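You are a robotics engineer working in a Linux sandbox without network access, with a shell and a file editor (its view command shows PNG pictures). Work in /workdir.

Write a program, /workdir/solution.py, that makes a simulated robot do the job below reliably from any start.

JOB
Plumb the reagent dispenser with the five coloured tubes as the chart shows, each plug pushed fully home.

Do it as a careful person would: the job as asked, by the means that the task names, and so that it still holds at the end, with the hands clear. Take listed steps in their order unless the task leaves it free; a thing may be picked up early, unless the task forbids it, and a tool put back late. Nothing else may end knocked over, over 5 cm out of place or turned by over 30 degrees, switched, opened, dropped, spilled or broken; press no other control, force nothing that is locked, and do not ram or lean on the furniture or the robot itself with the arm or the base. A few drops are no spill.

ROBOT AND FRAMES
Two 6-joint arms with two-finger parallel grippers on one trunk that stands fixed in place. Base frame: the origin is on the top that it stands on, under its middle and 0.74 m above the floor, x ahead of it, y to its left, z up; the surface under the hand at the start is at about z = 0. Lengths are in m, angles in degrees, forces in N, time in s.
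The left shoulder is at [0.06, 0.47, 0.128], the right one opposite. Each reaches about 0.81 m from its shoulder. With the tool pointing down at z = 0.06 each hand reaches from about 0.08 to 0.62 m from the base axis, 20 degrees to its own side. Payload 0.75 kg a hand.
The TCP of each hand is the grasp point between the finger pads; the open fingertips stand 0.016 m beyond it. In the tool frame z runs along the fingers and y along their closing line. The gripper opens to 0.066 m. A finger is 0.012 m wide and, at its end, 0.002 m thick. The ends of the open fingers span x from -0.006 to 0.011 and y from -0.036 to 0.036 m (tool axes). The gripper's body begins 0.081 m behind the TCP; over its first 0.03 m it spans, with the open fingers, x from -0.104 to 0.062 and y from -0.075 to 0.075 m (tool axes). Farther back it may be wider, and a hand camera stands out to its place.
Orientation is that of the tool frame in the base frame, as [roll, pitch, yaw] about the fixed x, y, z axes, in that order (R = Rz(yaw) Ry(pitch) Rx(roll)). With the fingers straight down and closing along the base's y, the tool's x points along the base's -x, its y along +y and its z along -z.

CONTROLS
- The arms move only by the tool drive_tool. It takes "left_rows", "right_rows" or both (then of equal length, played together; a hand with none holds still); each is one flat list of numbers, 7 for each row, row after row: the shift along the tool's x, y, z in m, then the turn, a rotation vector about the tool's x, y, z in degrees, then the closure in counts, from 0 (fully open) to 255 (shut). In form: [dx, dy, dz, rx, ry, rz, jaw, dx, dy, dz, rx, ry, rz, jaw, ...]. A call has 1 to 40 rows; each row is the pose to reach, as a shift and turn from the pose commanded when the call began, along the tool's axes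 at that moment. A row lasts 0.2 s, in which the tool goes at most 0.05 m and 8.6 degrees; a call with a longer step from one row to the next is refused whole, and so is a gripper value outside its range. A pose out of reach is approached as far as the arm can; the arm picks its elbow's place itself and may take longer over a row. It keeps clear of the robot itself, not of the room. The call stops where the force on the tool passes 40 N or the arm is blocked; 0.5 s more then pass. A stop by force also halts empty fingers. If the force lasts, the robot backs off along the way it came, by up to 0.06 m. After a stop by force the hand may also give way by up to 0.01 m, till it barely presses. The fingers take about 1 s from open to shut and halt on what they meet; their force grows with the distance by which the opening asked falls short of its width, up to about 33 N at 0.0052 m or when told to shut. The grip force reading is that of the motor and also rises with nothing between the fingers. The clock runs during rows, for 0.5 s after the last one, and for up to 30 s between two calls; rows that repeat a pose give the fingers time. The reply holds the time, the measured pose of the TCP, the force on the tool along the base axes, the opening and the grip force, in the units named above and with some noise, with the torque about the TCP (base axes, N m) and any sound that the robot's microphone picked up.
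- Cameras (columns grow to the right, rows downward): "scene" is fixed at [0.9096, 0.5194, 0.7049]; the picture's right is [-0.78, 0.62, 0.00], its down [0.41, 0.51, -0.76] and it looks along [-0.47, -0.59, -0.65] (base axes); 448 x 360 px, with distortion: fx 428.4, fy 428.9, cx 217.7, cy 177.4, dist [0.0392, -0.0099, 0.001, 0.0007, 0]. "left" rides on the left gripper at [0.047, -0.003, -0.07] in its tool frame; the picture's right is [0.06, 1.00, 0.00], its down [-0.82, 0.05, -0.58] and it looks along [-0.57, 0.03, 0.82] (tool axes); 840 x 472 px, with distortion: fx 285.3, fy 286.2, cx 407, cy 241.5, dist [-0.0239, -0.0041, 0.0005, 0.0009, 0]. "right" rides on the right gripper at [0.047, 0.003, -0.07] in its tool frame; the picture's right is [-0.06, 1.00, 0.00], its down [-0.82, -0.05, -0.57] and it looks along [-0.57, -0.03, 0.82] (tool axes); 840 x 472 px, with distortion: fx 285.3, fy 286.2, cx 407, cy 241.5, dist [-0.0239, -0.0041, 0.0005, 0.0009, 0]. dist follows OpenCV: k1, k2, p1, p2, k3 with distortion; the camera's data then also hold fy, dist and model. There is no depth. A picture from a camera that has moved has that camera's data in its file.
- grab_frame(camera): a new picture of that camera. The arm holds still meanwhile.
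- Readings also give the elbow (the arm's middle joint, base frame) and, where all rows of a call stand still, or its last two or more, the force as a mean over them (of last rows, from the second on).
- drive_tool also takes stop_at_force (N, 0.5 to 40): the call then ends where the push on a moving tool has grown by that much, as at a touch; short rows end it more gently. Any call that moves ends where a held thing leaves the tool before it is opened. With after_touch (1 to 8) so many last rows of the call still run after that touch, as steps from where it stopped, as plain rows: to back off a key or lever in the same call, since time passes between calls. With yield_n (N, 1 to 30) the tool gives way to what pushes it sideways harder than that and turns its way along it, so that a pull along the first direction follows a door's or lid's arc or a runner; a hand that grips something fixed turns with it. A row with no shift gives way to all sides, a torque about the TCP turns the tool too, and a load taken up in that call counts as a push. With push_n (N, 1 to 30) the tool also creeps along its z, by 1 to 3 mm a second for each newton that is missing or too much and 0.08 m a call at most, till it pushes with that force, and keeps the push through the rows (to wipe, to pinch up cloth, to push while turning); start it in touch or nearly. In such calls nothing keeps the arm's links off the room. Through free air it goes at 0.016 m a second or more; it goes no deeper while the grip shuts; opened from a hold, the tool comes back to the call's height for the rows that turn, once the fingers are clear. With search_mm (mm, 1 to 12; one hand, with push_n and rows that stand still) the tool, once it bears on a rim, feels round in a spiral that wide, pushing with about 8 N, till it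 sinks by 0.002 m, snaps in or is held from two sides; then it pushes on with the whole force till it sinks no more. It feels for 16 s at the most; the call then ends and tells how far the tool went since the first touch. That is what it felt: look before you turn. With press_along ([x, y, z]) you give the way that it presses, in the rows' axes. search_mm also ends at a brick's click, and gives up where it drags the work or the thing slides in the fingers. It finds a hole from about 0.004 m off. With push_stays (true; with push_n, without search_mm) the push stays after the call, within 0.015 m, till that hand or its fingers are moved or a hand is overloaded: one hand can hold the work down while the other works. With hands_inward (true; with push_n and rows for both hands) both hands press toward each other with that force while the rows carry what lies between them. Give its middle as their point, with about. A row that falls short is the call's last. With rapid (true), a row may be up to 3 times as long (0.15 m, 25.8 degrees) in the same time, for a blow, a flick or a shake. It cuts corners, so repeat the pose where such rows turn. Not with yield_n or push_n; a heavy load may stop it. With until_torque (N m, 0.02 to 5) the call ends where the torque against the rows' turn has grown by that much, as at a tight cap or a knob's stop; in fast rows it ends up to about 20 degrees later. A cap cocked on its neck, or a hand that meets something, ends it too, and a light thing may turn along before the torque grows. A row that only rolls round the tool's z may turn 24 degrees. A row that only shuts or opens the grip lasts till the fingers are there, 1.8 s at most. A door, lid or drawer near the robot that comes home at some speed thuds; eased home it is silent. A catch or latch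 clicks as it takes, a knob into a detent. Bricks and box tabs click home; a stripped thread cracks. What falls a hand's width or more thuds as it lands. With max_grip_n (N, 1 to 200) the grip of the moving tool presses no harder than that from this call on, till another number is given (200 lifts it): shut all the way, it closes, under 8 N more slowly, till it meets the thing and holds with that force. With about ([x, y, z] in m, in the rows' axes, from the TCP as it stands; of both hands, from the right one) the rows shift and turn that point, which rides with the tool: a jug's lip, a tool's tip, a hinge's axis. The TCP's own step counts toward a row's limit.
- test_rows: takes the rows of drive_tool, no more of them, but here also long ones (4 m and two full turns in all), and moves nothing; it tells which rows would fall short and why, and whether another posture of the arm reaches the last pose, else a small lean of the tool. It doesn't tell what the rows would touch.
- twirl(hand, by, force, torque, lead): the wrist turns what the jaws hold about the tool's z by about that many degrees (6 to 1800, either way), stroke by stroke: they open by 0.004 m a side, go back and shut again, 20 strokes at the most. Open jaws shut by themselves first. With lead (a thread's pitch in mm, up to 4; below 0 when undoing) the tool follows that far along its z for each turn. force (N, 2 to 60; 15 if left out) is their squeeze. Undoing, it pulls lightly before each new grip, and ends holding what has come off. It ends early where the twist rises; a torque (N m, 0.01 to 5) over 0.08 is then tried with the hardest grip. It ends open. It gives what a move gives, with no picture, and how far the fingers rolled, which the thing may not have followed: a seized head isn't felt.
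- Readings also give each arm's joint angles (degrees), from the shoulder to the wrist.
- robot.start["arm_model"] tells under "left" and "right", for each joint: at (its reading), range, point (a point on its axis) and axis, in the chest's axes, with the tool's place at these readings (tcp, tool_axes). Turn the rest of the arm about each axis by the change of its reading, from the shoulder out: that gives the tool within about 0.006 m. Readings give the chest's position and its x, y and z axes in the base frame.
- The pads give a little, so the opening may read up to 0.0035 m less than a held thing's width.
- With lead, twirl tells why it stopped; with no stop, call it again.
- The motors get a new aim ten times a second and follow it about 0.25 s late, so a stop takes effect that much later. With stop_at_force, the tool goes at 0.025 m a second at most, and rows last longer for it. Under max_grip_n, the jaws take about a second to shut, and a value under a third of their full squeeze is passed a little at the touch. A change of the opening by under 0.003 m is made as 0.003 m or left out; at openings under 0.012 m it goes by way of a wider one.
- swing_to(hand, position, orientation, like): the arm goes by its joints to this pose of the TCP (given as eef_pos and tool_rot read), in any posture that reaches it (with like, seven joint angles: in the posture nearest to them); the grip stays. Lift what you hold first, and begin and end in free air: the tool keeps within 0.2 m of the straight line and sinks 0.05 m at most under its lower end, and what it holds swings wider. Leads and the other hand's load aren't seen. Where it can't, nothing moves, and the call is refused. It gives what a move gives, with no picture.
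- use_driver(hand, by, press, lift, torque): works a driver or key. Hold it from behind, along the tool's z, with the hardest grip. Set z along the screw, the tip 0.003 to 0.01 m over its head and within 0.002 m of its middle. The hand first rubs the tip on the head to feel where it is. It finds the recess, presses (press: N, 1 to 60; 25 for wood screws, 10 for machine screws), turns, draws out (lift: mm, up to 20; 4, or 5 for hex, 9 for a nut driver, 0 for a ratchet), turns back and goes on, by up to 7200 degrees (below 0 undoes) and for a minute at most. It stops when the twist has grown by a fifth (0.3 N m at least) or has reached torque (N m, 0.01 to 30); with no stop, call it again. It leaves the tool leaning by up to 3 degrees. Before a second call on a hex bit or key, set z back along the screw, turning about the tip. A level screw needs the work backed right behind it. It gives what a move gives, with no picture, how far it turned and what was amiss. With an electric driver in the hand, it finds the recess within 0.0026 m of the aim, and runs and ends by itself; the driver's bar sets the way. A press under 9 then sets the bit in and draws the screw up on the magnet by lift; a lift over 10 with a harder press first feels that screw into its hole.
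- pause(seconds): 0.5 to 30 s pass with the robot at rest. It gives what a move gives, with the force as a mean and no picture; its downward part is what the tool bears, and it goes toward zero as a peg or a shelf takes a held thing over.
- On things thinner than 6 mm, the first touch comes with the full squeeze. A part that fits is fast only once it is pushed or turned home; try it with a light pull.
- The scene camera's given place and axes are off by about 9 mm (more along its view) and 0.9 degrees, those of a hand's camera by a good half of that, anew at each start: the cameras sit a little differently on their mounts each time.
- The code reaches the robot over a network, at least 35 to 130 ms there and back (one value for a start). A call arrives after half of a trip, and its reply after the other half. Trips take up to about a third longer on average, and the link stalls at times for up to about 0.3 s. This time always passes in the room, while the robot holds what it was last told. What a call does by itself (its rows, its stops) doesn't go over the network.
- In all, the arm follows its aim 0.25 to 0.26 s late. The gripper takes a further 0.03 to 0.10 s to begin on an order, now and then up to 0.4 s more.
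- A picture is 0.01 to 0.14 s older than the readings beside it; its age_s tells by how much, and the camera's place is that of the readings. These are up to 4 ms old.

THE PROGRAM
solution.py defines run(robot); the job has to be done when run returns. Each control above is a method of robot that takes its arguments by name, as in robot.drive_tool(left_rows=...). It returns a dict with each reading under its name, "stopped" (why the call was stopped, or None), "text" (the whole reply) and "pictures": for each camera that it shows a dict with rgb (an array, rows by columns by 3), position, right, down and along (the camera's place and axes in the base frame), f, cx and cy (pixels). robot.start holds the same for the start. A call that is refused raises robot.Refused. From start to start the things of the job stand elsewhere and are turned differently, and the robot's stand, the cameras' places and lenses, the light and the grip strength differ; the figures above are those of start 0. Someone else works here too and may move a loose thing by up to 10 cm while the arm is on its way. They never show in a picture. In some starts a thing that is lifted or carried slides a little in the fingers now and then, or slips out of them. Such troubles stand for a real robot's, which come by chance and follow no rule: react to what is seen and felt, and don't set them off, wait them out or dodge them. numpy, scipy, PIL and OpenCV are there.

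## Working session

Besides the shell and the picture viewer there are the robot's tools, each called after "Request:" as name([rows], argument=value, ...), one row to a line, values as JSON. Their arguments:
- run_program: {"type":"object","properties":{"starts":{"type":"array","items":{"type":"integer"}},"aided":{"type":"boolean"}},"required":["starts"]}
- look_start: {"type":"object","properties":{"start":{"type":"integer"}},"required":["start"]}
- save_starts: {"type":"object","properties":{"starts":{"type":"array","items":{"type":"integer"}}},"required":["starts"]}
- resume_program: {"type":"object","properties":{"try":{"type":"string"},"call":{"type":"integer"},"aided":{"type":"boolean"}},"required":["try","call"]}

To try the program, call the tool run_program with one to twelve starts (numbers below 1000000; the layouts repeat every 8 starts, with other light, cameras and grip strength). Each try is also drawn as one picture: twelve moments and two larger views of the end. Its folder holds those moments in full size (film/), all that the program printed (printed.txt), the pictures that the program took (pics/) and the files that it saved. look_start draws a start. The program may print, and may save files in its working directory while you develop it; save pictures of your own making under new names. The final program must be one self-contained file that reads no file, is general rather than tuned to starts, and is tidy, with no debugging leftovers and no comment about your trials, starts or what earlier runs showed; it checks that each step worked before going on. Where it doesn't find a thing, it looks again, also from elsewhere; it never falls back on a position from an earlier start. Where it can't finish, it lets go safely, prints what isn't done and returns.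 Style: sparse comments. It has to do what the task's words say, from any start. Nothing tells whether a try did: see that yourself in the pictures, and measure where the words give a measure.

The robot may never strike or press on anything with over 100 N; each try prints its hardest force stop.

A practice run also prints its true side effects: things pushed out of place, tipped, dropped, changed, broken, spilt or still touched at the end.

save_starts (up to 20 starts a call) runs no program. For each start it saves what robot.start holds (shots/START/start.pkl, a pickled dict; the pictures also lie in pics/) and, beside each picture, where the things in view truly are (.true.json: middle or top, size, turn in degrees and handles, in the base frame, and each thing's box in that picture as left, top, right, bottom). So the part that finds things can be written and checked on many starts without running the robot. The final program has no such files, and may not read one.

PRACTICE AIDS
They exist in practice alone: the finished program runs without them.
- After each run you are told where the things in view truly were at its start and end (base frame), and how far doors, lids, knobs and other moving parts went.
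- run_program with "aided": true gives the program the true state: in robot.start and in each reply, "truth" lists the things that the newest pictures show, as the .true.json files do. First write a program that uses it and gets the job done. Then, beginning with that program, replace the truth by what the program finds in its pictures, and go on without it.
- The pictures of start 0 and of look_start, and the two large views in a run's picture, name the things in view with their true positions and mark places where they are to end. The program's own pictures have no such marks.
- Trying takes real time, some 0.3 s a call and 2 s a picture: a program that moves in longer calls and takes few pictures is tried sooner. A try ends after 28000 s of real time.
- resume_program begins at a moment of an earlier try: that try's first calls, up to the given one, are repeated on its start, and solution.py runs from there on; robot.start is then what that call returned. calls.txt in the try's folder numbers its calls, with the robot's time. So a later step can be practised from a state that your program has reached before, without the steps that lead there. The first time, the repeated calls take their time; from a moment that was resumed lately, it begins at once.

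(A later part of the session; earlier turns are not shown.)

```bash
cd /workdir; cat src/p5_arm.py src/p6_room.py dev/lab.py dev/core.py dev/draw.py dev/mont.py dev/reach.py
```

```text
# ---------------------------------------------------------------- the arms

class Trouble(Exception):
    """A step that did not work."""


class Link:
    """Calls the robot and keeps its newest readings."""

    def __init__(self, robot):
        self.robot, self.readings = robot, dict(robot.start)

    def call(self, name, **arguments):
        try:
            reply = getattr(self.robot, name)(**arguments)
        except self.robot.Refused as refusal:
            raise Trouble(f"{name} was refused: {refusal}") from refusal
        self.readings.update(reply)
        return reply

    def picture(self, camera):
        return View(self.call("grab_frame", camera=camera)["pictures"][camera])


def whitener(info, floor):
    return np.linalg.cholesky(np.linalg.inv(np.linalg.inv(info + np.eye(6)) + np.linalg.inv(floor))).T


class Arm:
    """One arm with its camera. Poses are true ones in the dispenser's frame; postures are joint readings."""

    def __init__(self, link, side):
        self.link, self.side = link, side
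        self.nominal = self.chain = Chain(link.robot.start, side)
        first = View(link.robot.start["pictures"][side])
        self.given_mount = self.mount = self.nominal.tool(self.q).inverse() @ first.pose
        self.finger_views, self.finger_fit = [first.at(self.mount)], None
        self.first_shoulder, self.sightings, self.errors = self.nominal.shoulder, [], np.zeros(17)
        self.aim, self.bias, self.jaw = None, np.zeros(6), 0

    def reading(self, name):
        return self.link.readings[f"{self.side}_{name}"]

    @property
    def q(self):
        return self.nominal.solve(Pose(self.reading("eef_pos"), Rotation.from_euler("xyz", self.reading("tool_rot"), degrees=True).as_matrix()))

    @property
    def gap(self):
        return float(self.reading("width"))

    @property
    def tool(self):
        return self.chain.tool(self.q)

    def stand_in(self, frame):
        self.first_shoulder = frame.inverse() @ self.nominal.shoulder
        self.sightings, self.errors = [], np.zeros(17)
        self.chain = self.nominal.changed(self.first_shoulder, np.zeros(6))

    def look(self):
        view = self.link.picture(self.side)
        if len(self.finger_views) < 4 and self.jaw == 0:
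            self.finger_views.append(view.at(self.given_mount))
            self.finger_fit = sight_fingers(self.finger_views, self.gap)
            self.mount = self.finger_fit.frame
        view.pose = self.tool @ self.mount
        mask_fingers(view, self.mount, self.gap, 2)
        return view

    def sight(self, view, plugged=()):
        """Puts the view where the dispenser shows it to be and learns from that; tells whether it could."""
        metres, degrees = ((0.015, 4.0), (0.008, 2.5), (0.005, 1.5), (0.002, 0.5))[min(len(self.sightings), 3)]
        fit = sight_dispenser(view, metres, degrees, plugged)
        if fit.found < 120 or fit.share < 0.5:
            return False
        view.pose = fit.frame
        self.sightings.append((self.q, fit.frame, whitener(fit.info, spread(0.001, 0.15))))
        self.calibrate()
        return True

    def calibrate(self):
        """Fits the shoulder's place, the joints' offsets and the camera's mount to all sightings."""
        postures, poses, weights = zip(*self.sightings)
        seen = Pose([pose.p for pose in poses], [pose.R for pose in poses])
        sigma = np.r_[0.02, 0.02, 0.002, np.radians([0.15, 0.15, 3]), 1, 1, 2.5, 2.5, 2.5]
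        fingers = whitener(25 * self.finger_fit.info + spread(0.01, 0.4), spread(0.0003, 0.1))

        def model(x):
            return self.nominal.changed(self.first_shoulder.nudged(x[:6]), np.r_[0, x[6:11]]), self.finger_fit.frame.nudged(x[11:])

        def misfit(x):
            chain, mount = model(x)
            eye = chain.tool(np.array(postures)) @ mount
            steps = np.c_[seen.p - eye.p, turn_vector(seen.R @ np.swapaxes(eye.R, 1, 2))]
            return np.r_[apply(np.array(weights), steps).ravel(), x[:11] / sigma, fingers @ x[11:]]

        self.errors = least_squares(misfit, self.errors, x_scale=np.r_[sigma, [0.002] * 6], loss="soft_l1", f_scale=2, max_nfev=12).x
        self.chain, self.mount = model(self.errors)

    def swing(self, q):
        """Goes by the joints; afterwards the commanded pose is known."""
        aim = q - self.chain.slop(q)[0]
        pose = self.nominal.tool(aim)
        reply = self.link.call("swing_to", hand=self.side, position=pose.p.tolist(), like=np.insert(aim, 2, 0).tolist(),
                               orientation=Rotation.from_matrix(pose.R).as_euler("xyz", degrees=True).tolist())
        self.aim = None if reply["stopped"] else aim
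        return reply

    def rows(self, aims, jaw=None, **options):
        """One call of drive_tool; after a stop or a push the commanded pose is no longer known."""
        self.jaw = self.jaw if jaw is None else jaw
        steps = self.nominal.tool(self.aim).inverse() @ self.nominal.tool(aims)
        rows = np.c_[steps.p, np.degrees(turn_vector(steps.R)), np.full(len(aims), self.jaw)]
        reply = self.link.call("drive_tool", **{f"{self.side}_rows": rows.ravel().tolist()}, **options)
        self.aim = None if reply["stopped"] or "push_n" in options else aims[-1]
        return reply

    def aims_for(self, path):
        """Aims that make the soft joints follow the postures."""
        sag, band = self.chain.slop(path)
        moves = np.diff(np.vstack([self.q, path]), axis=0)
        lead, leads = (self.aim - self.q + sag[0] + self.bias).clip(-band[0], band[0]), []
        for move, limit in zip(moves, band):
            lead = (lead + 6 * move).clip(-limit, limit)
            leads.append(lead)
        return path - sag - self.bias + np.array(leads)

    def follow(self, path, pace=0.04, jaw=None, **options):
        """Goes through the postures at up to `pace` metres a row."""
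        if self.aim is None:
            self.swing(self.q)
        path = self.paced(np.vstack([self.q, path]), pace)
        aims = self.aims_for(path)
        aims = np.vstack([self.paced(np.vstack([self.aim, aims[0]]), 0.04), aims[1:]])
        for part in np.array_split(aims, (len(aims) + 39) // 40):
            reply = self.rows(part, jaw, **options)
            if reply["stopped"]:
                return reply
        self.bias = (self.bias + 0.3 * (self.q - path[-1])).clip(-0.4, 0.4)
        return reply

    def paced(self, path, pace):
        fine = np.vstack([path[:1]] + [np.linspace(a, b, int(np.abs(b - a).max()) + 2)[1:] for a, b in zip(path, path[1:])])
        tools = self.chain.tool(fine)
        turns = np.degrees(norm(turn_vector(tools.R[1:] @ np.swapaxes(tools.R[:-1], 1, 2))))
        cost = np.r_[0, np.cumsum(np.maximum(norm(np.diff(tools.p, axis=0)) / pace, turns / 7) + 1e-9)]
        marks = np.linspace(0, cost[-1], int(cost[-1]) + 2)[1:]
        return np.stack([np.interp(marks, cost, joint) for joint in fine.T], -1)

    def straight(self, pose):
        path = self.chain.solve(self.tool.line_to(pose))
        if self.chain.slack(path).min() < -3:
            raise Trouble("out of reach")
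        return path

    def settle(self, pose, tolerance=0.0007, pace=0.01, tries=4):
        """Goes straight to the pose and corrects what the joints fall short of."""
        for _ in range(tries):
            reply = self.follow(self.straight(pose), pace)
            if reply["stopped"]:
                raise Trouble(f"the arm was stopped: {reply['stopped']}")
            if norm(self.tool.p - pose.p) < tolerance:
                break

    def grip(self, gap, **options):
        if self.aim is None:
            self.swing(self.q)
        return self.rows(self.aim[None], int(np.clip(255 * (1 - gap / FULL_GAP), 0, 255)), **options)


# ---------------------------------------------------------------- keeping clear

TABLE = Box((-2, 2), (-2, 2), (-1, 0))


class Room:
    """What the arms have to keep clear of, in the dispenser's frame."""

    def __init__(self, arms):
        self.arms, self.chart, self.plugged = arms, [], {}
        self.random = np.random.default_rng(0)

    def solids(self, arm):
        middle = np.mean([a.chain.shoulder.p for a in self.arms], 0)
        robot = Pose(middle * [1, 1, 0], arm.chain.shoulder.R) @ Pose(-arm.nominal.shoulder.p * [1, 0, 0])
        stems = [Post((0, PORTS[port][0]), BODY_RADIUS, (0, PORTS[port][1] + 0.04)) for port in self.plugged]
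        return DISPENSER + stems + [MAST.placed(robot)] + self.chart

    def clearance(self, arm, q, gap=None, tips=True):
        """The least distance from the arm in these postures to anything else."""
        gap = arm.gap if gap is None else gap
        centres, radii = arm.chain.spheres(q, gap)
        if tips:
            tool = arm.chain.tool(q)
            ends = tool.p[..., None, :] + np.array([[0.0025, s * (gap / 2 + 0.003), 0.011] for s in (-1, 1)]) @ np.swapaxes(tool.R, -1, -2)
            centres, radii = np.concatenate([centres, ends], -2), np.r_[radii, 0.007, 0.007]
        least = (distance_to(self.solids(arm) + [TABLE], centres) - radii).min(-1)
        for other in self.arms:
            if other is not arm:
                theirs, sizes = other.chain.spheres(other.q, other.gap)
                apart = cdist(centres.reshape(-1, 3), theirs) - sizes
                least = np.minimum(least, (apart.min(1).reshape(centres.shape[:-1]) - radii).min(-1) - 0.02)
        return least

    def route(self, arm, goal, margin=0.025, allowed=None):
        """Postures that lead to the goal, as directly as the margin and the test `allowed` let them."""
        ends = np.array([arm.q, goal])
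        tools, room = arm.chain.tool(ends), self.clearance(arm, ends)

        def lifted(k, height):
            return arm.chain.solve(tools[k].shifted(height * UP))

        ways = [[]] + [[lifted(0, a), lifted(1, b)] for a, b in sorted(itertools.product((0, 0.04, 0.08, 0.14), repeat=2), key=sum)[1:]]
        for spread_out in np.linspace(5, 35, 60):
            via = ends.mean(0) + self.random.normal(size=6) * spread_out - [0, spread_out, 0, 0, 0, 0]
            ways.append([lifted(0, self.random.uniform(0, 0.08)), via, lifted(1, self.random.uniform(0, 0.08))])
        for way in ways:
            if way and arm.chain.slack(np.array(way)).min() < -2:
                continue
            corners = [ends[0]] + way + [goal]
            path = np.vstack([np.linspace(a, b, int(np.abs(b - a).max() / 2.5) + 2)[1:] for a, b in zip(corners, corners[1:])])
            places = arm.chain.tool(path).p
            needed = np.minimum(margin, (room - 0.003 + 0.25 * norm(places[:, None] - tools.p)).min(1))
            if np.all(self.clearance(arm, path) >= needed) and (allowed is None or np.all(allowed(places))):
                return path
        return None

    def viewpoints(self, arm, target, distances, steepness=(55, 90), headings=(0, 360), count=1500):
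        """Clear postures whose camera sees the target ahead of the fingers, the nearest to the present one first."""
        draw = self.random.uniform
        sight = (rz(draw(*headings, count)) @ ry(draw(*steepness, count)))[..., 0]
        x = unit(np.cross(np.cross(sight, level(draw(0, 360, count))), sight))
        R = np.stack([x, np.cross(sight, x), sight], -1) @ ry(12)
        eyes = target - sight * draw(*distances, count)[:, None]
        q = arm.chain.solve(Pose(eyes - apply(R, arm.mount.p), R))
        keep = arm.chain.slack(q) > 3
        keep[keep] = [not hidden_by(DISPENSER, eye, target[None] + 0.004 * UP)[0] for eye in eyes[keep]]
        q = q[keep]
        q = q[self.clearance(arm, q) > 0.03] if len(q) else q
        return q[np.argsort(norm((q - arm.q) * [2, 2, 2, 1, 1, 0.7]))]
from draw import *
class Lab:
    def __init__(self,robot,shot=1):
        if 'left' not in robot.start['pictures'] or 'arm_model' not in robot.start:
            z=pickle.load(open(f'/workdir/shots/{shot}/start.pkl','rb')); robot.start['pictures']=z['pictures']; robot.start['arm_model']=z['arm_model']
        self.link=Link(robot); self.L,self.R=self.arms=[Arm(self.link,s) for s in SIDES]; self.room=Room(self.arms); self.n=0
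        self.F=None
    def go(self,arm,q,**k):
        p=self.room.route(arm,q,**k)
        if p is None: raise Trouble('no route')
        r=arm.follow(p)
        if r['stopped']: print('STOP',r['stopped'])
    def survey(self):
        F,sc=find_dispenser([View(self.link.robot.start['pictures']['scene'])])
        self.F=np.array([.125,.05,0]) if F.p[0]<.25 else np.array([.375,0,0])
        for a in self.arms: a.stand_in(F)
        if F.p[0]>.25: self.room.chart=[Box((-.2,0),(-.15,.37),(-.1,.30),Pose([-.085,0,0],ry(-28)))]
        for a in self.arms: self.park(a)
        self.views=[]
        for a,s in zip(self.arms,(1,-1)):
            for k,(x,y) in enumerate(((0,.1),(0,0),(.03,.15),(.07,.05),(.07,.15),(.02,0))):
                qs=self.room.viewpoints(a,np.array([x,s*y-.03,.12 if s<0 and y>.06 and x<.05 else .065]),(.24,.32) if k<5 else (.15,.2),(60,90))
                if k<2: qs=qs[np.abs(a.chain.tool(qs).R[:,1,1])>.85]
                if k>=2:
                    old=np.array([q for q,_,_ in a.sightings]); qs=qs[np.argsort(-np.minimum(cdist(qs,old).min(1),60),kind='stable')]
                self.go(a,qs[0]); v=a.look(); before=v.pose
                if not a.sightings:
                    G,sc=find_dispenser([v]); print('found',G.p,heading(G.R[:,0]),sc); a.stand_in(F@G); v.pose=a.tool@a.mount
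                ok=a.sight(v); d=before.step_to(v.pose); print(a.side,k,ok,(d[:3]*1e3).round(1),np.degrees(d[3:]).round(2))
                if ok: self.views.append(v)
            print(a.errors[6:11].round(2),(a.chain.shoulder.p+self.F).round(4))
            self.park(a)
    def park(self,a):
        s=1 if a.side=='left' else -1
        self.go(a,a.nominal.solve(Pose([.36,.44*s,.26],ry(170))))
    def save(self,f='state.pkl'):
        pickle.dump(dict(F=self.F,chart=[(b.lo,b.hi,b.frame.p,b.frame.R) for b in self.room.chart],plugged=self.room.plugged,arms=[{k:v for k,v in a.__dict__.items() if k not in('link','finger_views')} for a in self.arms],extra=getattr(self,'extra',None)),open(f,'wb'))
    def load(self,f):
        d=pickle.load(open(f,'rb')); self.F=d['F']; self.room.chart=[Box(*zip(lo,hi),Pose(p,R)) for lo,hi,p,R in d['chart']]; self.room.plugged=d['plugged']; self.extra=d['extra']
        for a,x in zip(self.arms,d['arms']): a.__dict__.update(x); a.finger_views=[None]*4
    def snap(self,v,name,frames=(),scale=1):
        im=canvas(v,scale)
        for f in frames: dots(im,v,f.out(np.r_[hexagon(BODY_HALF),hexagon(-BODY_HALF),[[0,0,NOSE.z[1]]]]),scale=scale)
        self.n+=1; cv2.imwrite(f'{self.n:02d}_{name}.png',im)
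    def truth(self,col): return [(np.array(t['centre'])-self.F,t['yaw'],t['tilt']) for t in self.link.readings.get('truth',[]) if t['name']==col+' plug']
PAD=np.array([.0025,0,.0125])
def grip_pose(theta,s=-.001,flip=False,z=.0125):
    R=ry(-theta)@(rz(180) if flip else np.eye(3)); return Pose(np.array([0,0,s])-R@[.0025,0,z],R)
def brief(r,a):
    s=a.side; return f"t={r['time']} stop={r['stopped']} F={r[s+'_wrist_force']} w={r[s+'_width']} g={r[s+'_finger_force']} "+' '.join(l for l in r['text'].split('\n') if not l.startswith(('left_','right_','chest','time')))
def crop(v,P,frames=(),half=90,scale=3):
    im=canvas(v,scale)
    for f in frames: dots(im,v,f.out(np.r_[hexagon(BODY_HALF),hexagon(-BODY_HALF),[[0,0,NOSE.z[1]]]]),scale=scale)
    u=(v.project(P)*scale).astype(int).clip(0,[im.shape[1],im.shape[0]]); h=half*scale
    return cv2.copyMakeBorder(im,h,h,h,h,0)[u[1]:u[1]+2*h,u[0]:u[0]+2*h].copy()
def seat_pose(port,h,height=0.):
    y,z=PORTS[port]; x=level(h); return Pose([0,y,z+BODY_HALF+height],np.c_[x,np.cross(-UP,x),-UP])
D6=np.array([1e3,1e3,1e3,57.3,57.3,57.3])
def pick(lab,a,P,theta=53):
    G=grip_pose(theta); F=plug_frame(P.frame.p,P.axis*[1,1,0])
    a.grip(.028); lab.go(a,a.chain.solve((F@G).shifted(.03*UP))); a.settle((F@G).shifted(.02*UP),tries=1)
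    v=a.look(); f=refine_plug([v],P.colour,F,.003,(5,4,8),(8,6,4,3,2,2)); F=plug_frame(f.frame.p,f.frame.R[:,2]*[1,1,0])
    a.settle(F@G,tries=2); a.grip(0); a.settle((F@G).shifted(.04*UP),tries=1); return G
import glob
for _f in sorted(glob.glob('/workdir/src/p*.py')): exec(compile(open(_f).read(),_f,'exec'),globals())
np.set_printoptions(precision=4,suppress=True,linewidth=170)
import pickle,json,time
from core import *
def canvas(view,scale=1):
    im=np.clip(view.rgb[...,::-1]*210,0,255).astype(np.uint8)
    im=cv2.resize(im,None,fx=scale,fy=scale,interpolation=cv2.INTER_CUBIC)
    m=cv2.resize(view.mask.astype(np.uint8),None,fx=scale,fy=scale,interpolation=cv2.INTER_NEAREST)
    cv2.drawContours(im,cv2.findContours(m,cv2.RETR_LIST,cv2.CHAIN_APPROX_NONE)[0],-1,(255,255,0),1)
    return im
def dots(im,view,P,col=(255,0,255),scale=1,r=1):
    for u in view.project(np.reshape(P,(-1,3))):
        u=(u+.5)*scale-.5
        if -5<u[0]<im.shape[1]+5 and -5<u[1]<im.shape[0]+5: cv2.circle(im,tuple(np.round(u*16).astype(int).tolist()),r*16,col,-1,cv2.LINE_AA,4)
def readtool(st,s): return Pose(st[s+'_eef_pos'],Rotation.from_euler('xyz',st[s+'_tool_rot'],degrees=True).as_matrix())
import sys,cv2,numpy as np
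def mont(files,out,cols=2,scale=1.0,crop=None):
    ims=[]
    for f in files:
        im=cv2.imread(f) if isinstance(f,str) else f
        if crop: im=im[crop[1]:crop[3],crop[0]:crop[2]]
        im=cv2.resize(im,None,fx=scale,fy=scale,interpolation=cv2.INTER_CUBIC if scale>1 else cv2.INTER_AREA)
        if isinstance(f,str): cv2.putText(im,f.split('/')[-1][:-4],(4,14),0,.5,(255,0,255),1)
        ims.append(im)
    H=max(i.shape[0] for i in ims);W=max(i.shape[1] for i in ims)
    o=np.zeros((H*((len(ims)+cols-1)//cols),W*cols,3),np.uint8)
    for k,i in enumerate(ims): o[k//cols*H:k//cols*H+i.shape[0],k%cols*W:k%cols*W+i.shape[1]]=i
    cv2.imwrite(out,o)
if __name__=='__main__':
    a=sys.argv[1:];crop=None
    if a[0].startswith('c'): crop=list(map(int,a.pop(0)[1:].split(',')))
    mont(a[2:],'/workdir/tmp/m.png',int(a[0]),float(a[1]),crop)
from lab import *
st=pickle.load(open('../shots/3/start.pkl','rb'))
def setup(F):
    ch={s:Chain(st,s) for s in SIDES}
    for s in SIDES: ch[s]=ch[s].changed(ch[s].shoulder.shifted(-F),np.zeros(6))
    W=DISPENSER+[TABLE,MAST.placed(Pose(-F))]
    if F[0]>.3: W=W+[Box((-.2,0),(-.06,.36),(-.1,.29),Pose([-.09,0,0],ry(-26)))]
    return ch,W
def stems(pl): return [Post((0,PORTS[p][0]),.008,(0,PORTS[p][1]+.021)) for p in pl]+[Post((0,PORTS[p][0]),.0034,(0,PORTS[p][1]+.045)) for p in pl]
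def table(ch,W,s,port,pl,flip,th):
    H=np.arange(-180,180,10); out=''
    for h in H:
        T=seat_pose(port,h)@grip_pose(th,flip=flip); q=ch[s].solve(T)
        if ch[s].slack(q)<0: out+=' ' if np.isnan(q).any() or q[2]<22 else 'j'; continue
        c,r=ch[s].spheres(q,.02); d=(distance_to(W+stems(pl),c)-r); d=np.r_[d[2:8],d[20:26].min(),d[8:18],d[26:]].min() if 0 else (np.where(np.isin(np.arange(len(r)),[0,1,16,17]),(distance_to(stems(pl),c)-r),d)).min()
        out+='.' if d<0 else str(min(9,int(d*1000/2)))
    return out
if __name__=='__main__':
  for F in (np.array([.375,0,0]),):
    ch,W=setup(F); print(' '*44+'-180     -90      0        90')
    for s,port,pl in (('left','valve 1',[]),('left','valve 2',['valve 1']),('left','valve 3',['valve 2']),('left','valve 3',['valve OUT']),('left','valve OUT',['valve 3']),('right','valve OUT',['valve 3']),('right','pump IN',['valve 3','valve 2','valve OUT']),('left','pump IN',['pump OUT','nozzle']),('right','pump OUT',['valve 3','valve 2']),('right','pump OUT',['pump IN']),('left','pump OUT',['nozzle','pump IN']),('right','nozzle',[]),('left','bottle C',[]),('right','bottle B',['bottle A','bottle C'])):
        for flip,th in ((0,53),(0,65),(1,40),(1,55)): print(f'{s:5} {port:9} {",".join(p[0]+p[-2:].strip() for p in pl):14} {"BA"[flip]}{th}'.ljust(43),'|'+table(ch,W,s,port,pl,flip,th)+'|')
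```

View /workdir/start0/pics/000_scene.png

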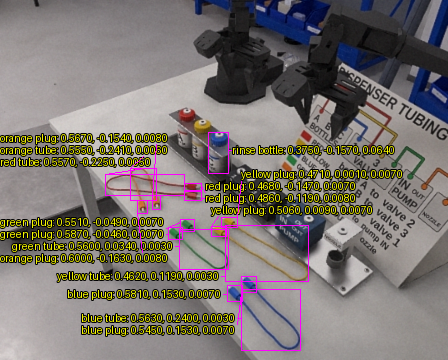

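```bash
cd /workdir; cat dev/e2.py dev/e3.py dev/e4.py dev/e5.py dev/e6.py dev/lay.py; ls runs/01*_start1 tmp; python dev/mont.py 4 1.0 shots/{0,1,2,3,4,5,6,7}/pics/*scene.png
```

```text
from lab import *
import mont
def run(robot):
    lab=Lab(robot); lab.load('/workdir/runs/010_start1/state.pkl'); a,o=lab.L,lab.R; ims=[]
    P=[p for p in lab.extra if p.colour=='green'][1]; G=grip_pose(53); F=plug_frame(P.frame.p,P.axis*[1,1,0])
    lab.go(o,lab.room.viewpoints(o,F.p+[0,0,.02],(.16,.2),(25,40),(90,130),6000)[0])
    a.grip(.028); lab.go(a,a.chain.solve((F@G).shifted(.03*UP))); a.settle((F@G).shifted(.03*UP))
    v=a.look(); f=refine_plug([v],'green',F,.003,(5,4,8),(8,6,4,3,2,2)); print('pre',(F.step_to(f.frame)*[1e3,1e3,1e3,57,57,57]).round(1),f.share); ims.append(crop(v,F.p,[f.frame])); lab.snap(v,'pre')
    F=plug_frame(f.frame.p,f.frame.R[:,2]*[1,1,0])
    a.settle((F@G).shifted(.008*UP)); v=a.look(); f=refine_plug([v],'green',F,.003,(5,4,8)); print('low',(F.step_to(f.frame)*[1e3,1e3,1e3,57,57,57]).round(1),f.share); ims.append(crop(v,F.p,[f.frame]))
    a.settle(F@G,tries=2); print(((F@G).step_to(a.tool)*[1e3,1e3,1e3,57,57,57]).round(1))
    ims.append(crop(o.look(),F.p,half=45,scale=6))
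    print(brief(a.grip(0),a)); v=a.look(); ims.append(crop(v,F.p)); ims.append(crop(o.look(),F.p,half=45,scale=6))
    for h in (.02,.06):
        a.settle((F@G).shifted(h*UP),tries=1); print(brief(lab.link.readings,a)); v=a.look(); H=a.tool@G.inverse()
        f=refine_plug([v],'green',H,.002,(8,8,25)); print('held',(Pose().step_to(H.inverse()@f.frame)*[1e3,1e3,1e3,57,57,57]).round(1),f.share); ims.append(crop(v,H.p,[f.frame])); w=o.look(); ims.append(crop(w,H.p,[f.frame],half=45,scale=6))
    lab.snap(w,'obs'); mont.mont(ims,'m.png',3,.9); lab.save()
from lab import *
import mont
def run(robot):
    lab=Lab(robot); lab.load('/workdir/runs/012_start1/state.pkl'); a,o=lab.L,lab.R; ims=[]; G=grip_pose(53); port='valve OUT'; h=40
    top=np.r_[0,PORTS[port]]
    lab.go(a,a.chain.solve(seat_pose(port,h,.03)@G)); 
    lab.go(o,lab.room.viewpoints(o,top+[0,0,.01],(.15,.2),(20,35),(120,150),9000)[0])
    w=o.look(); print(o.sight(w)); lab.snap(w,'obs')
    for hv in (.018,.014):
        a.settle(seat_pose(port,h,hv)@G); v=a.look(); H=a.tool@G.inverse()
        f=refine_plug([v],'green',H,.002,(8,8,25)); inhand=v.pose.inverse()@f.frame; before=v.pose
        s=sight_dispenser(v,.002,.5); print('sight',s.found,round(s.share,2),(before.step_to(s.frame)*D6).round(1)); v.pose=s.frame; now=v.pose@inhand
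        print('held',(Pose().step_to(H.inverse()@f.frame)*D6).round(1),f.share,'off',(seat_pose(port,h,hv).step_to(now)*D6).round(1))
        ims.append(crop(v,top,[now])); w=o.look(); o.sight(w); ims.append(crop(w,top,[now],half=45,scale=6)); lab.snap(v,'hover')
        g=refine_plug([w,v],'green',now,.002,(5,5,8)); print('stereo',(now.step_to(g.frame)*D6).round(1))
        G=now.inverse()@a.tool
    a.settle(seat_pose(port,h,.013)@G); print('aim',((seat_pose(port,h,.013)@G).step_to(a.tool)*D6).round(1))
    lab.extra=G; lab.save(); mont.mont(ims,'m.png',2,1)
from lab import *
import mont
def run(robot):
    lab=Lab(robot); lab.load('/workdir/runs/013_start1/state.pkl'); a,o=lab.L,lab.R; ims=[]; port='valve OUT'; h=40; log=[]
    G=Pose([.0002,-.0002,.0008],turn(np.radians([-.6,-1.7,-1.2]))).inverse()@grip_pose(53)
    top=np.r_[0,PORTS[port]]
    a.settle(seat_pose(port,h,.016)@G); v=a.look(); before=v.pose; s=sight_dispenser(v,.002,.5); C=before@s.frame.inverse()
    seat=C@seat_pose(port,h)@G
    a.settle(seat.shifted(.014*UP))
    def rep(tag,r):
        print(tag,(seat.step_to(a.tool)*D6).round(1),brief(r,a)[:150],r['left_moment']); log.append((a.aim,a.q,r['left_wrist_force'],r['left_moment']))
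    def pic(): ims.append(crop(a.look(),top,half=60,scale=3)); ims.append(crop(o.look(),top,half=45,scale=4))
    rep('hover',lab.link.readings); pic()
    q0=a.chain.solve(seat.shifted(.014*UP)); q1=a.chain.solve(seat.shifted(.010*UP))
    r=a.follow(q1[None],.002); rep('10',r); off=a.aim-q1
    for d in (7,4,0,-4,-8,-12,-16,-20,-26):
        r=a.rows(np.linspace(a.aim,a.chain.solve(seat.shifted(d*.001*UP))+off,4)[1:]); rep(d,r)
        if d in (4,-4,-12,-20,-26): pic()
        if r['stopped']: break
    lab.extra=G; lab.save(); mont.mont(ims,'m.png',4,1); pickle.dump(log,open('log.pkl','wb'))
from lab import *
import mont
def run(robot):
    lab=Lab(robot); lab.load('/workdir/runs/010_start1/state.pkl'); a,o=lab.L,lab.R; ims=[]
    for col,k in (('blue',0),('yellow',1)):
        P=[p for p in lab.extra if p.colour==col and p.frame.p[2]<.02][k]; G=pick(lab,a,P)
        x=level(80); V=Pose([.19,.12,.19 if col=='blue' else .22],np.c_[x,np.cross(-UP,x),-UP])
        if col=='blue': lab.go(o,o.chain.solve(Pose([.2,-.16,.25],rz(90)@ry(90)@rz(180)@ry(10))))
        lab.go(a,a.chain.solve(V@G))
        def rep(tag):
            robot.pause(seconds=1.5); w=o.look(); H=a.tool@G.inverse()
            T=lab.truth(col); tube=[t for t in lab.link.readings['truth'] if t['name']==col+' tube']
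            print(col,tag,[((V.into(c)*1e3).round(),t) for c,y,t in T if norm(c-H.p)>.012],[(V.into(np.array(t['centre'])-lab.F)*1e3).round() for t in tube])
            ims.append(canvas(w)[:,170:670])
        rep('up')
        for name,R in (('+x',ry(-28)),('+y',rx(28)),('-y',rx(-28))):
            try:
                a.follow(a.straight(V@Pose((0,0,0),R)@G)); rep(name); a.follow(a.straight(V@G)); rep('back')
            except Trouble as e: print(name,e)
        F=plug_frame(P.frame.p,P.axis*[1,1,0]); lab.go(a,a.chain.solve((F@G).shifted(.05*UP))); a.settle((F@G).shifted(.002*UP),tries=1); a.grip(.028); a.settle((F@G).shifted(.05*UP),tries=1)
        robot.grab_frame(camera='scene')
    mont.mont(ims,'m.png',5,.6)
from lab import *
import mont
def run(robot):
    lab=Lab(robot); lab.load('/workdir/runs/014_start1/state.pkl'); a,o=lab.L,lab.R; port='valve OUT'; ims=[]; top=np.r_[0,PORTS[port]]
    a.aim=pickle.load(open('/workdir/runs/014_start1/log.pkl','rb'))[6][0]; seat=a.tool; base=a.nominal.tool(a.aim)
    for d in (8,12,16,20,24,28,32,36,40,46,52):
        r=a.rows(np.linspace(a.aim,a.nominal.solve(base.shifted(d*.001*UP)),3)[1:]); print(d,(seat.step_to(a.tool)*D6).round(1),brief(r,a).replace("left joints allow a turn about the tool's z of","")[:150])
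        if r['stopped'] or a.tool.p[2]>seat.p[2]+.02: break
    mont.mont([crop(a.look(),top,half=60,scale=3),crop(o.look(),top,half=45,scale=4)],'m.png',2,1)
from draw import *
import mont,glob
C=dict(red=(0,0,220),orange=(0,130,255),yellow=(0,200,220),green=(0,160,0),blue=(220,60,0)); ims=[]
for n in range(8):
    F=np.array([.125,.05,0]) if n in (1,6,7) else np.array([.375,0,0]); T={}
    for m in range(n,36,8):
      for f in glob.glob(f'../shots/{m}/pics/*.true.json'):
        for t in json.load(open(f))['things']: T[t['name'],tuple(np.round(t['centre'],2))]=t
    im=np.full((260,700,3),255,np.uint8); px=lambda p:(int(350+(p[1]-F[1])*800),int(45+(p[0]-F[0])*800))
    for b in DISPENSER[:5]: cv2.rectangle(im,px(b.lo+F),px(b.hi+F),(120,)*3,1)
    for y,z in PORTS.values(): cv2.circle(im,px(F+[0,y,0]),7,(0,0,0),1)
    cv2.line(im,px(F+[.265,-1,0]),px(F+[.265,1,0]),(0,0,0))
    for (k,_),t in T.items():
        c=C.get(k.split()[0])
        if 'tube' in k and 'corners' in t: cv2.polylines(im,[np.array([px(p) for p in t['corners']])],True,c,1)
        if 'plug' in k: cv2.circle(im,px(t['centre']),7,c,-1)
    cv2.putText(im,str(n),(5,20),0,.7,(0,0,0)); ims.append(im)
mont.mont(ims,'../tmp/m.png',2,1)
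runs/010_start1:
01_s.png
02_s.png
03_s.png
04_s.png
05_s.png
06_s.png
07_s.png
08_s.png
09_s.png
10_s.png
11_s.png
12_s.png
calls.txt
film
film.png
pics
printed.txt
solution.py
state.pkl

runs/011_start1:
calls.txt
film
film.png
printed.txt
solution.py

runs/012_start1:
01_pre.png
02_obs.png
calls.txt
film
film.png
m.png
pics
printed.txt
solution.py
state.pkl

runs/013_start1:
01_obs.png
02_hover.png
03_hover.png
calls.txt
film
film.png
m.png
pics
printed.txt
solution.py
state.pkl

runs/014_start1:
calls.txt
film
film.png
log.pkl
m.png
pics
printed.txt
solution.py
state.pkl

runs/015_start1:
calls.txt
film
film.png
m.png
pics
printed.txt
solution.py

runs/016_start1:
calls.txt
film
film.png
m.png
pics
printed.txt
solution.py

tmp:
h.png
m.png
m1.png
scene0.png
scene1.png
```

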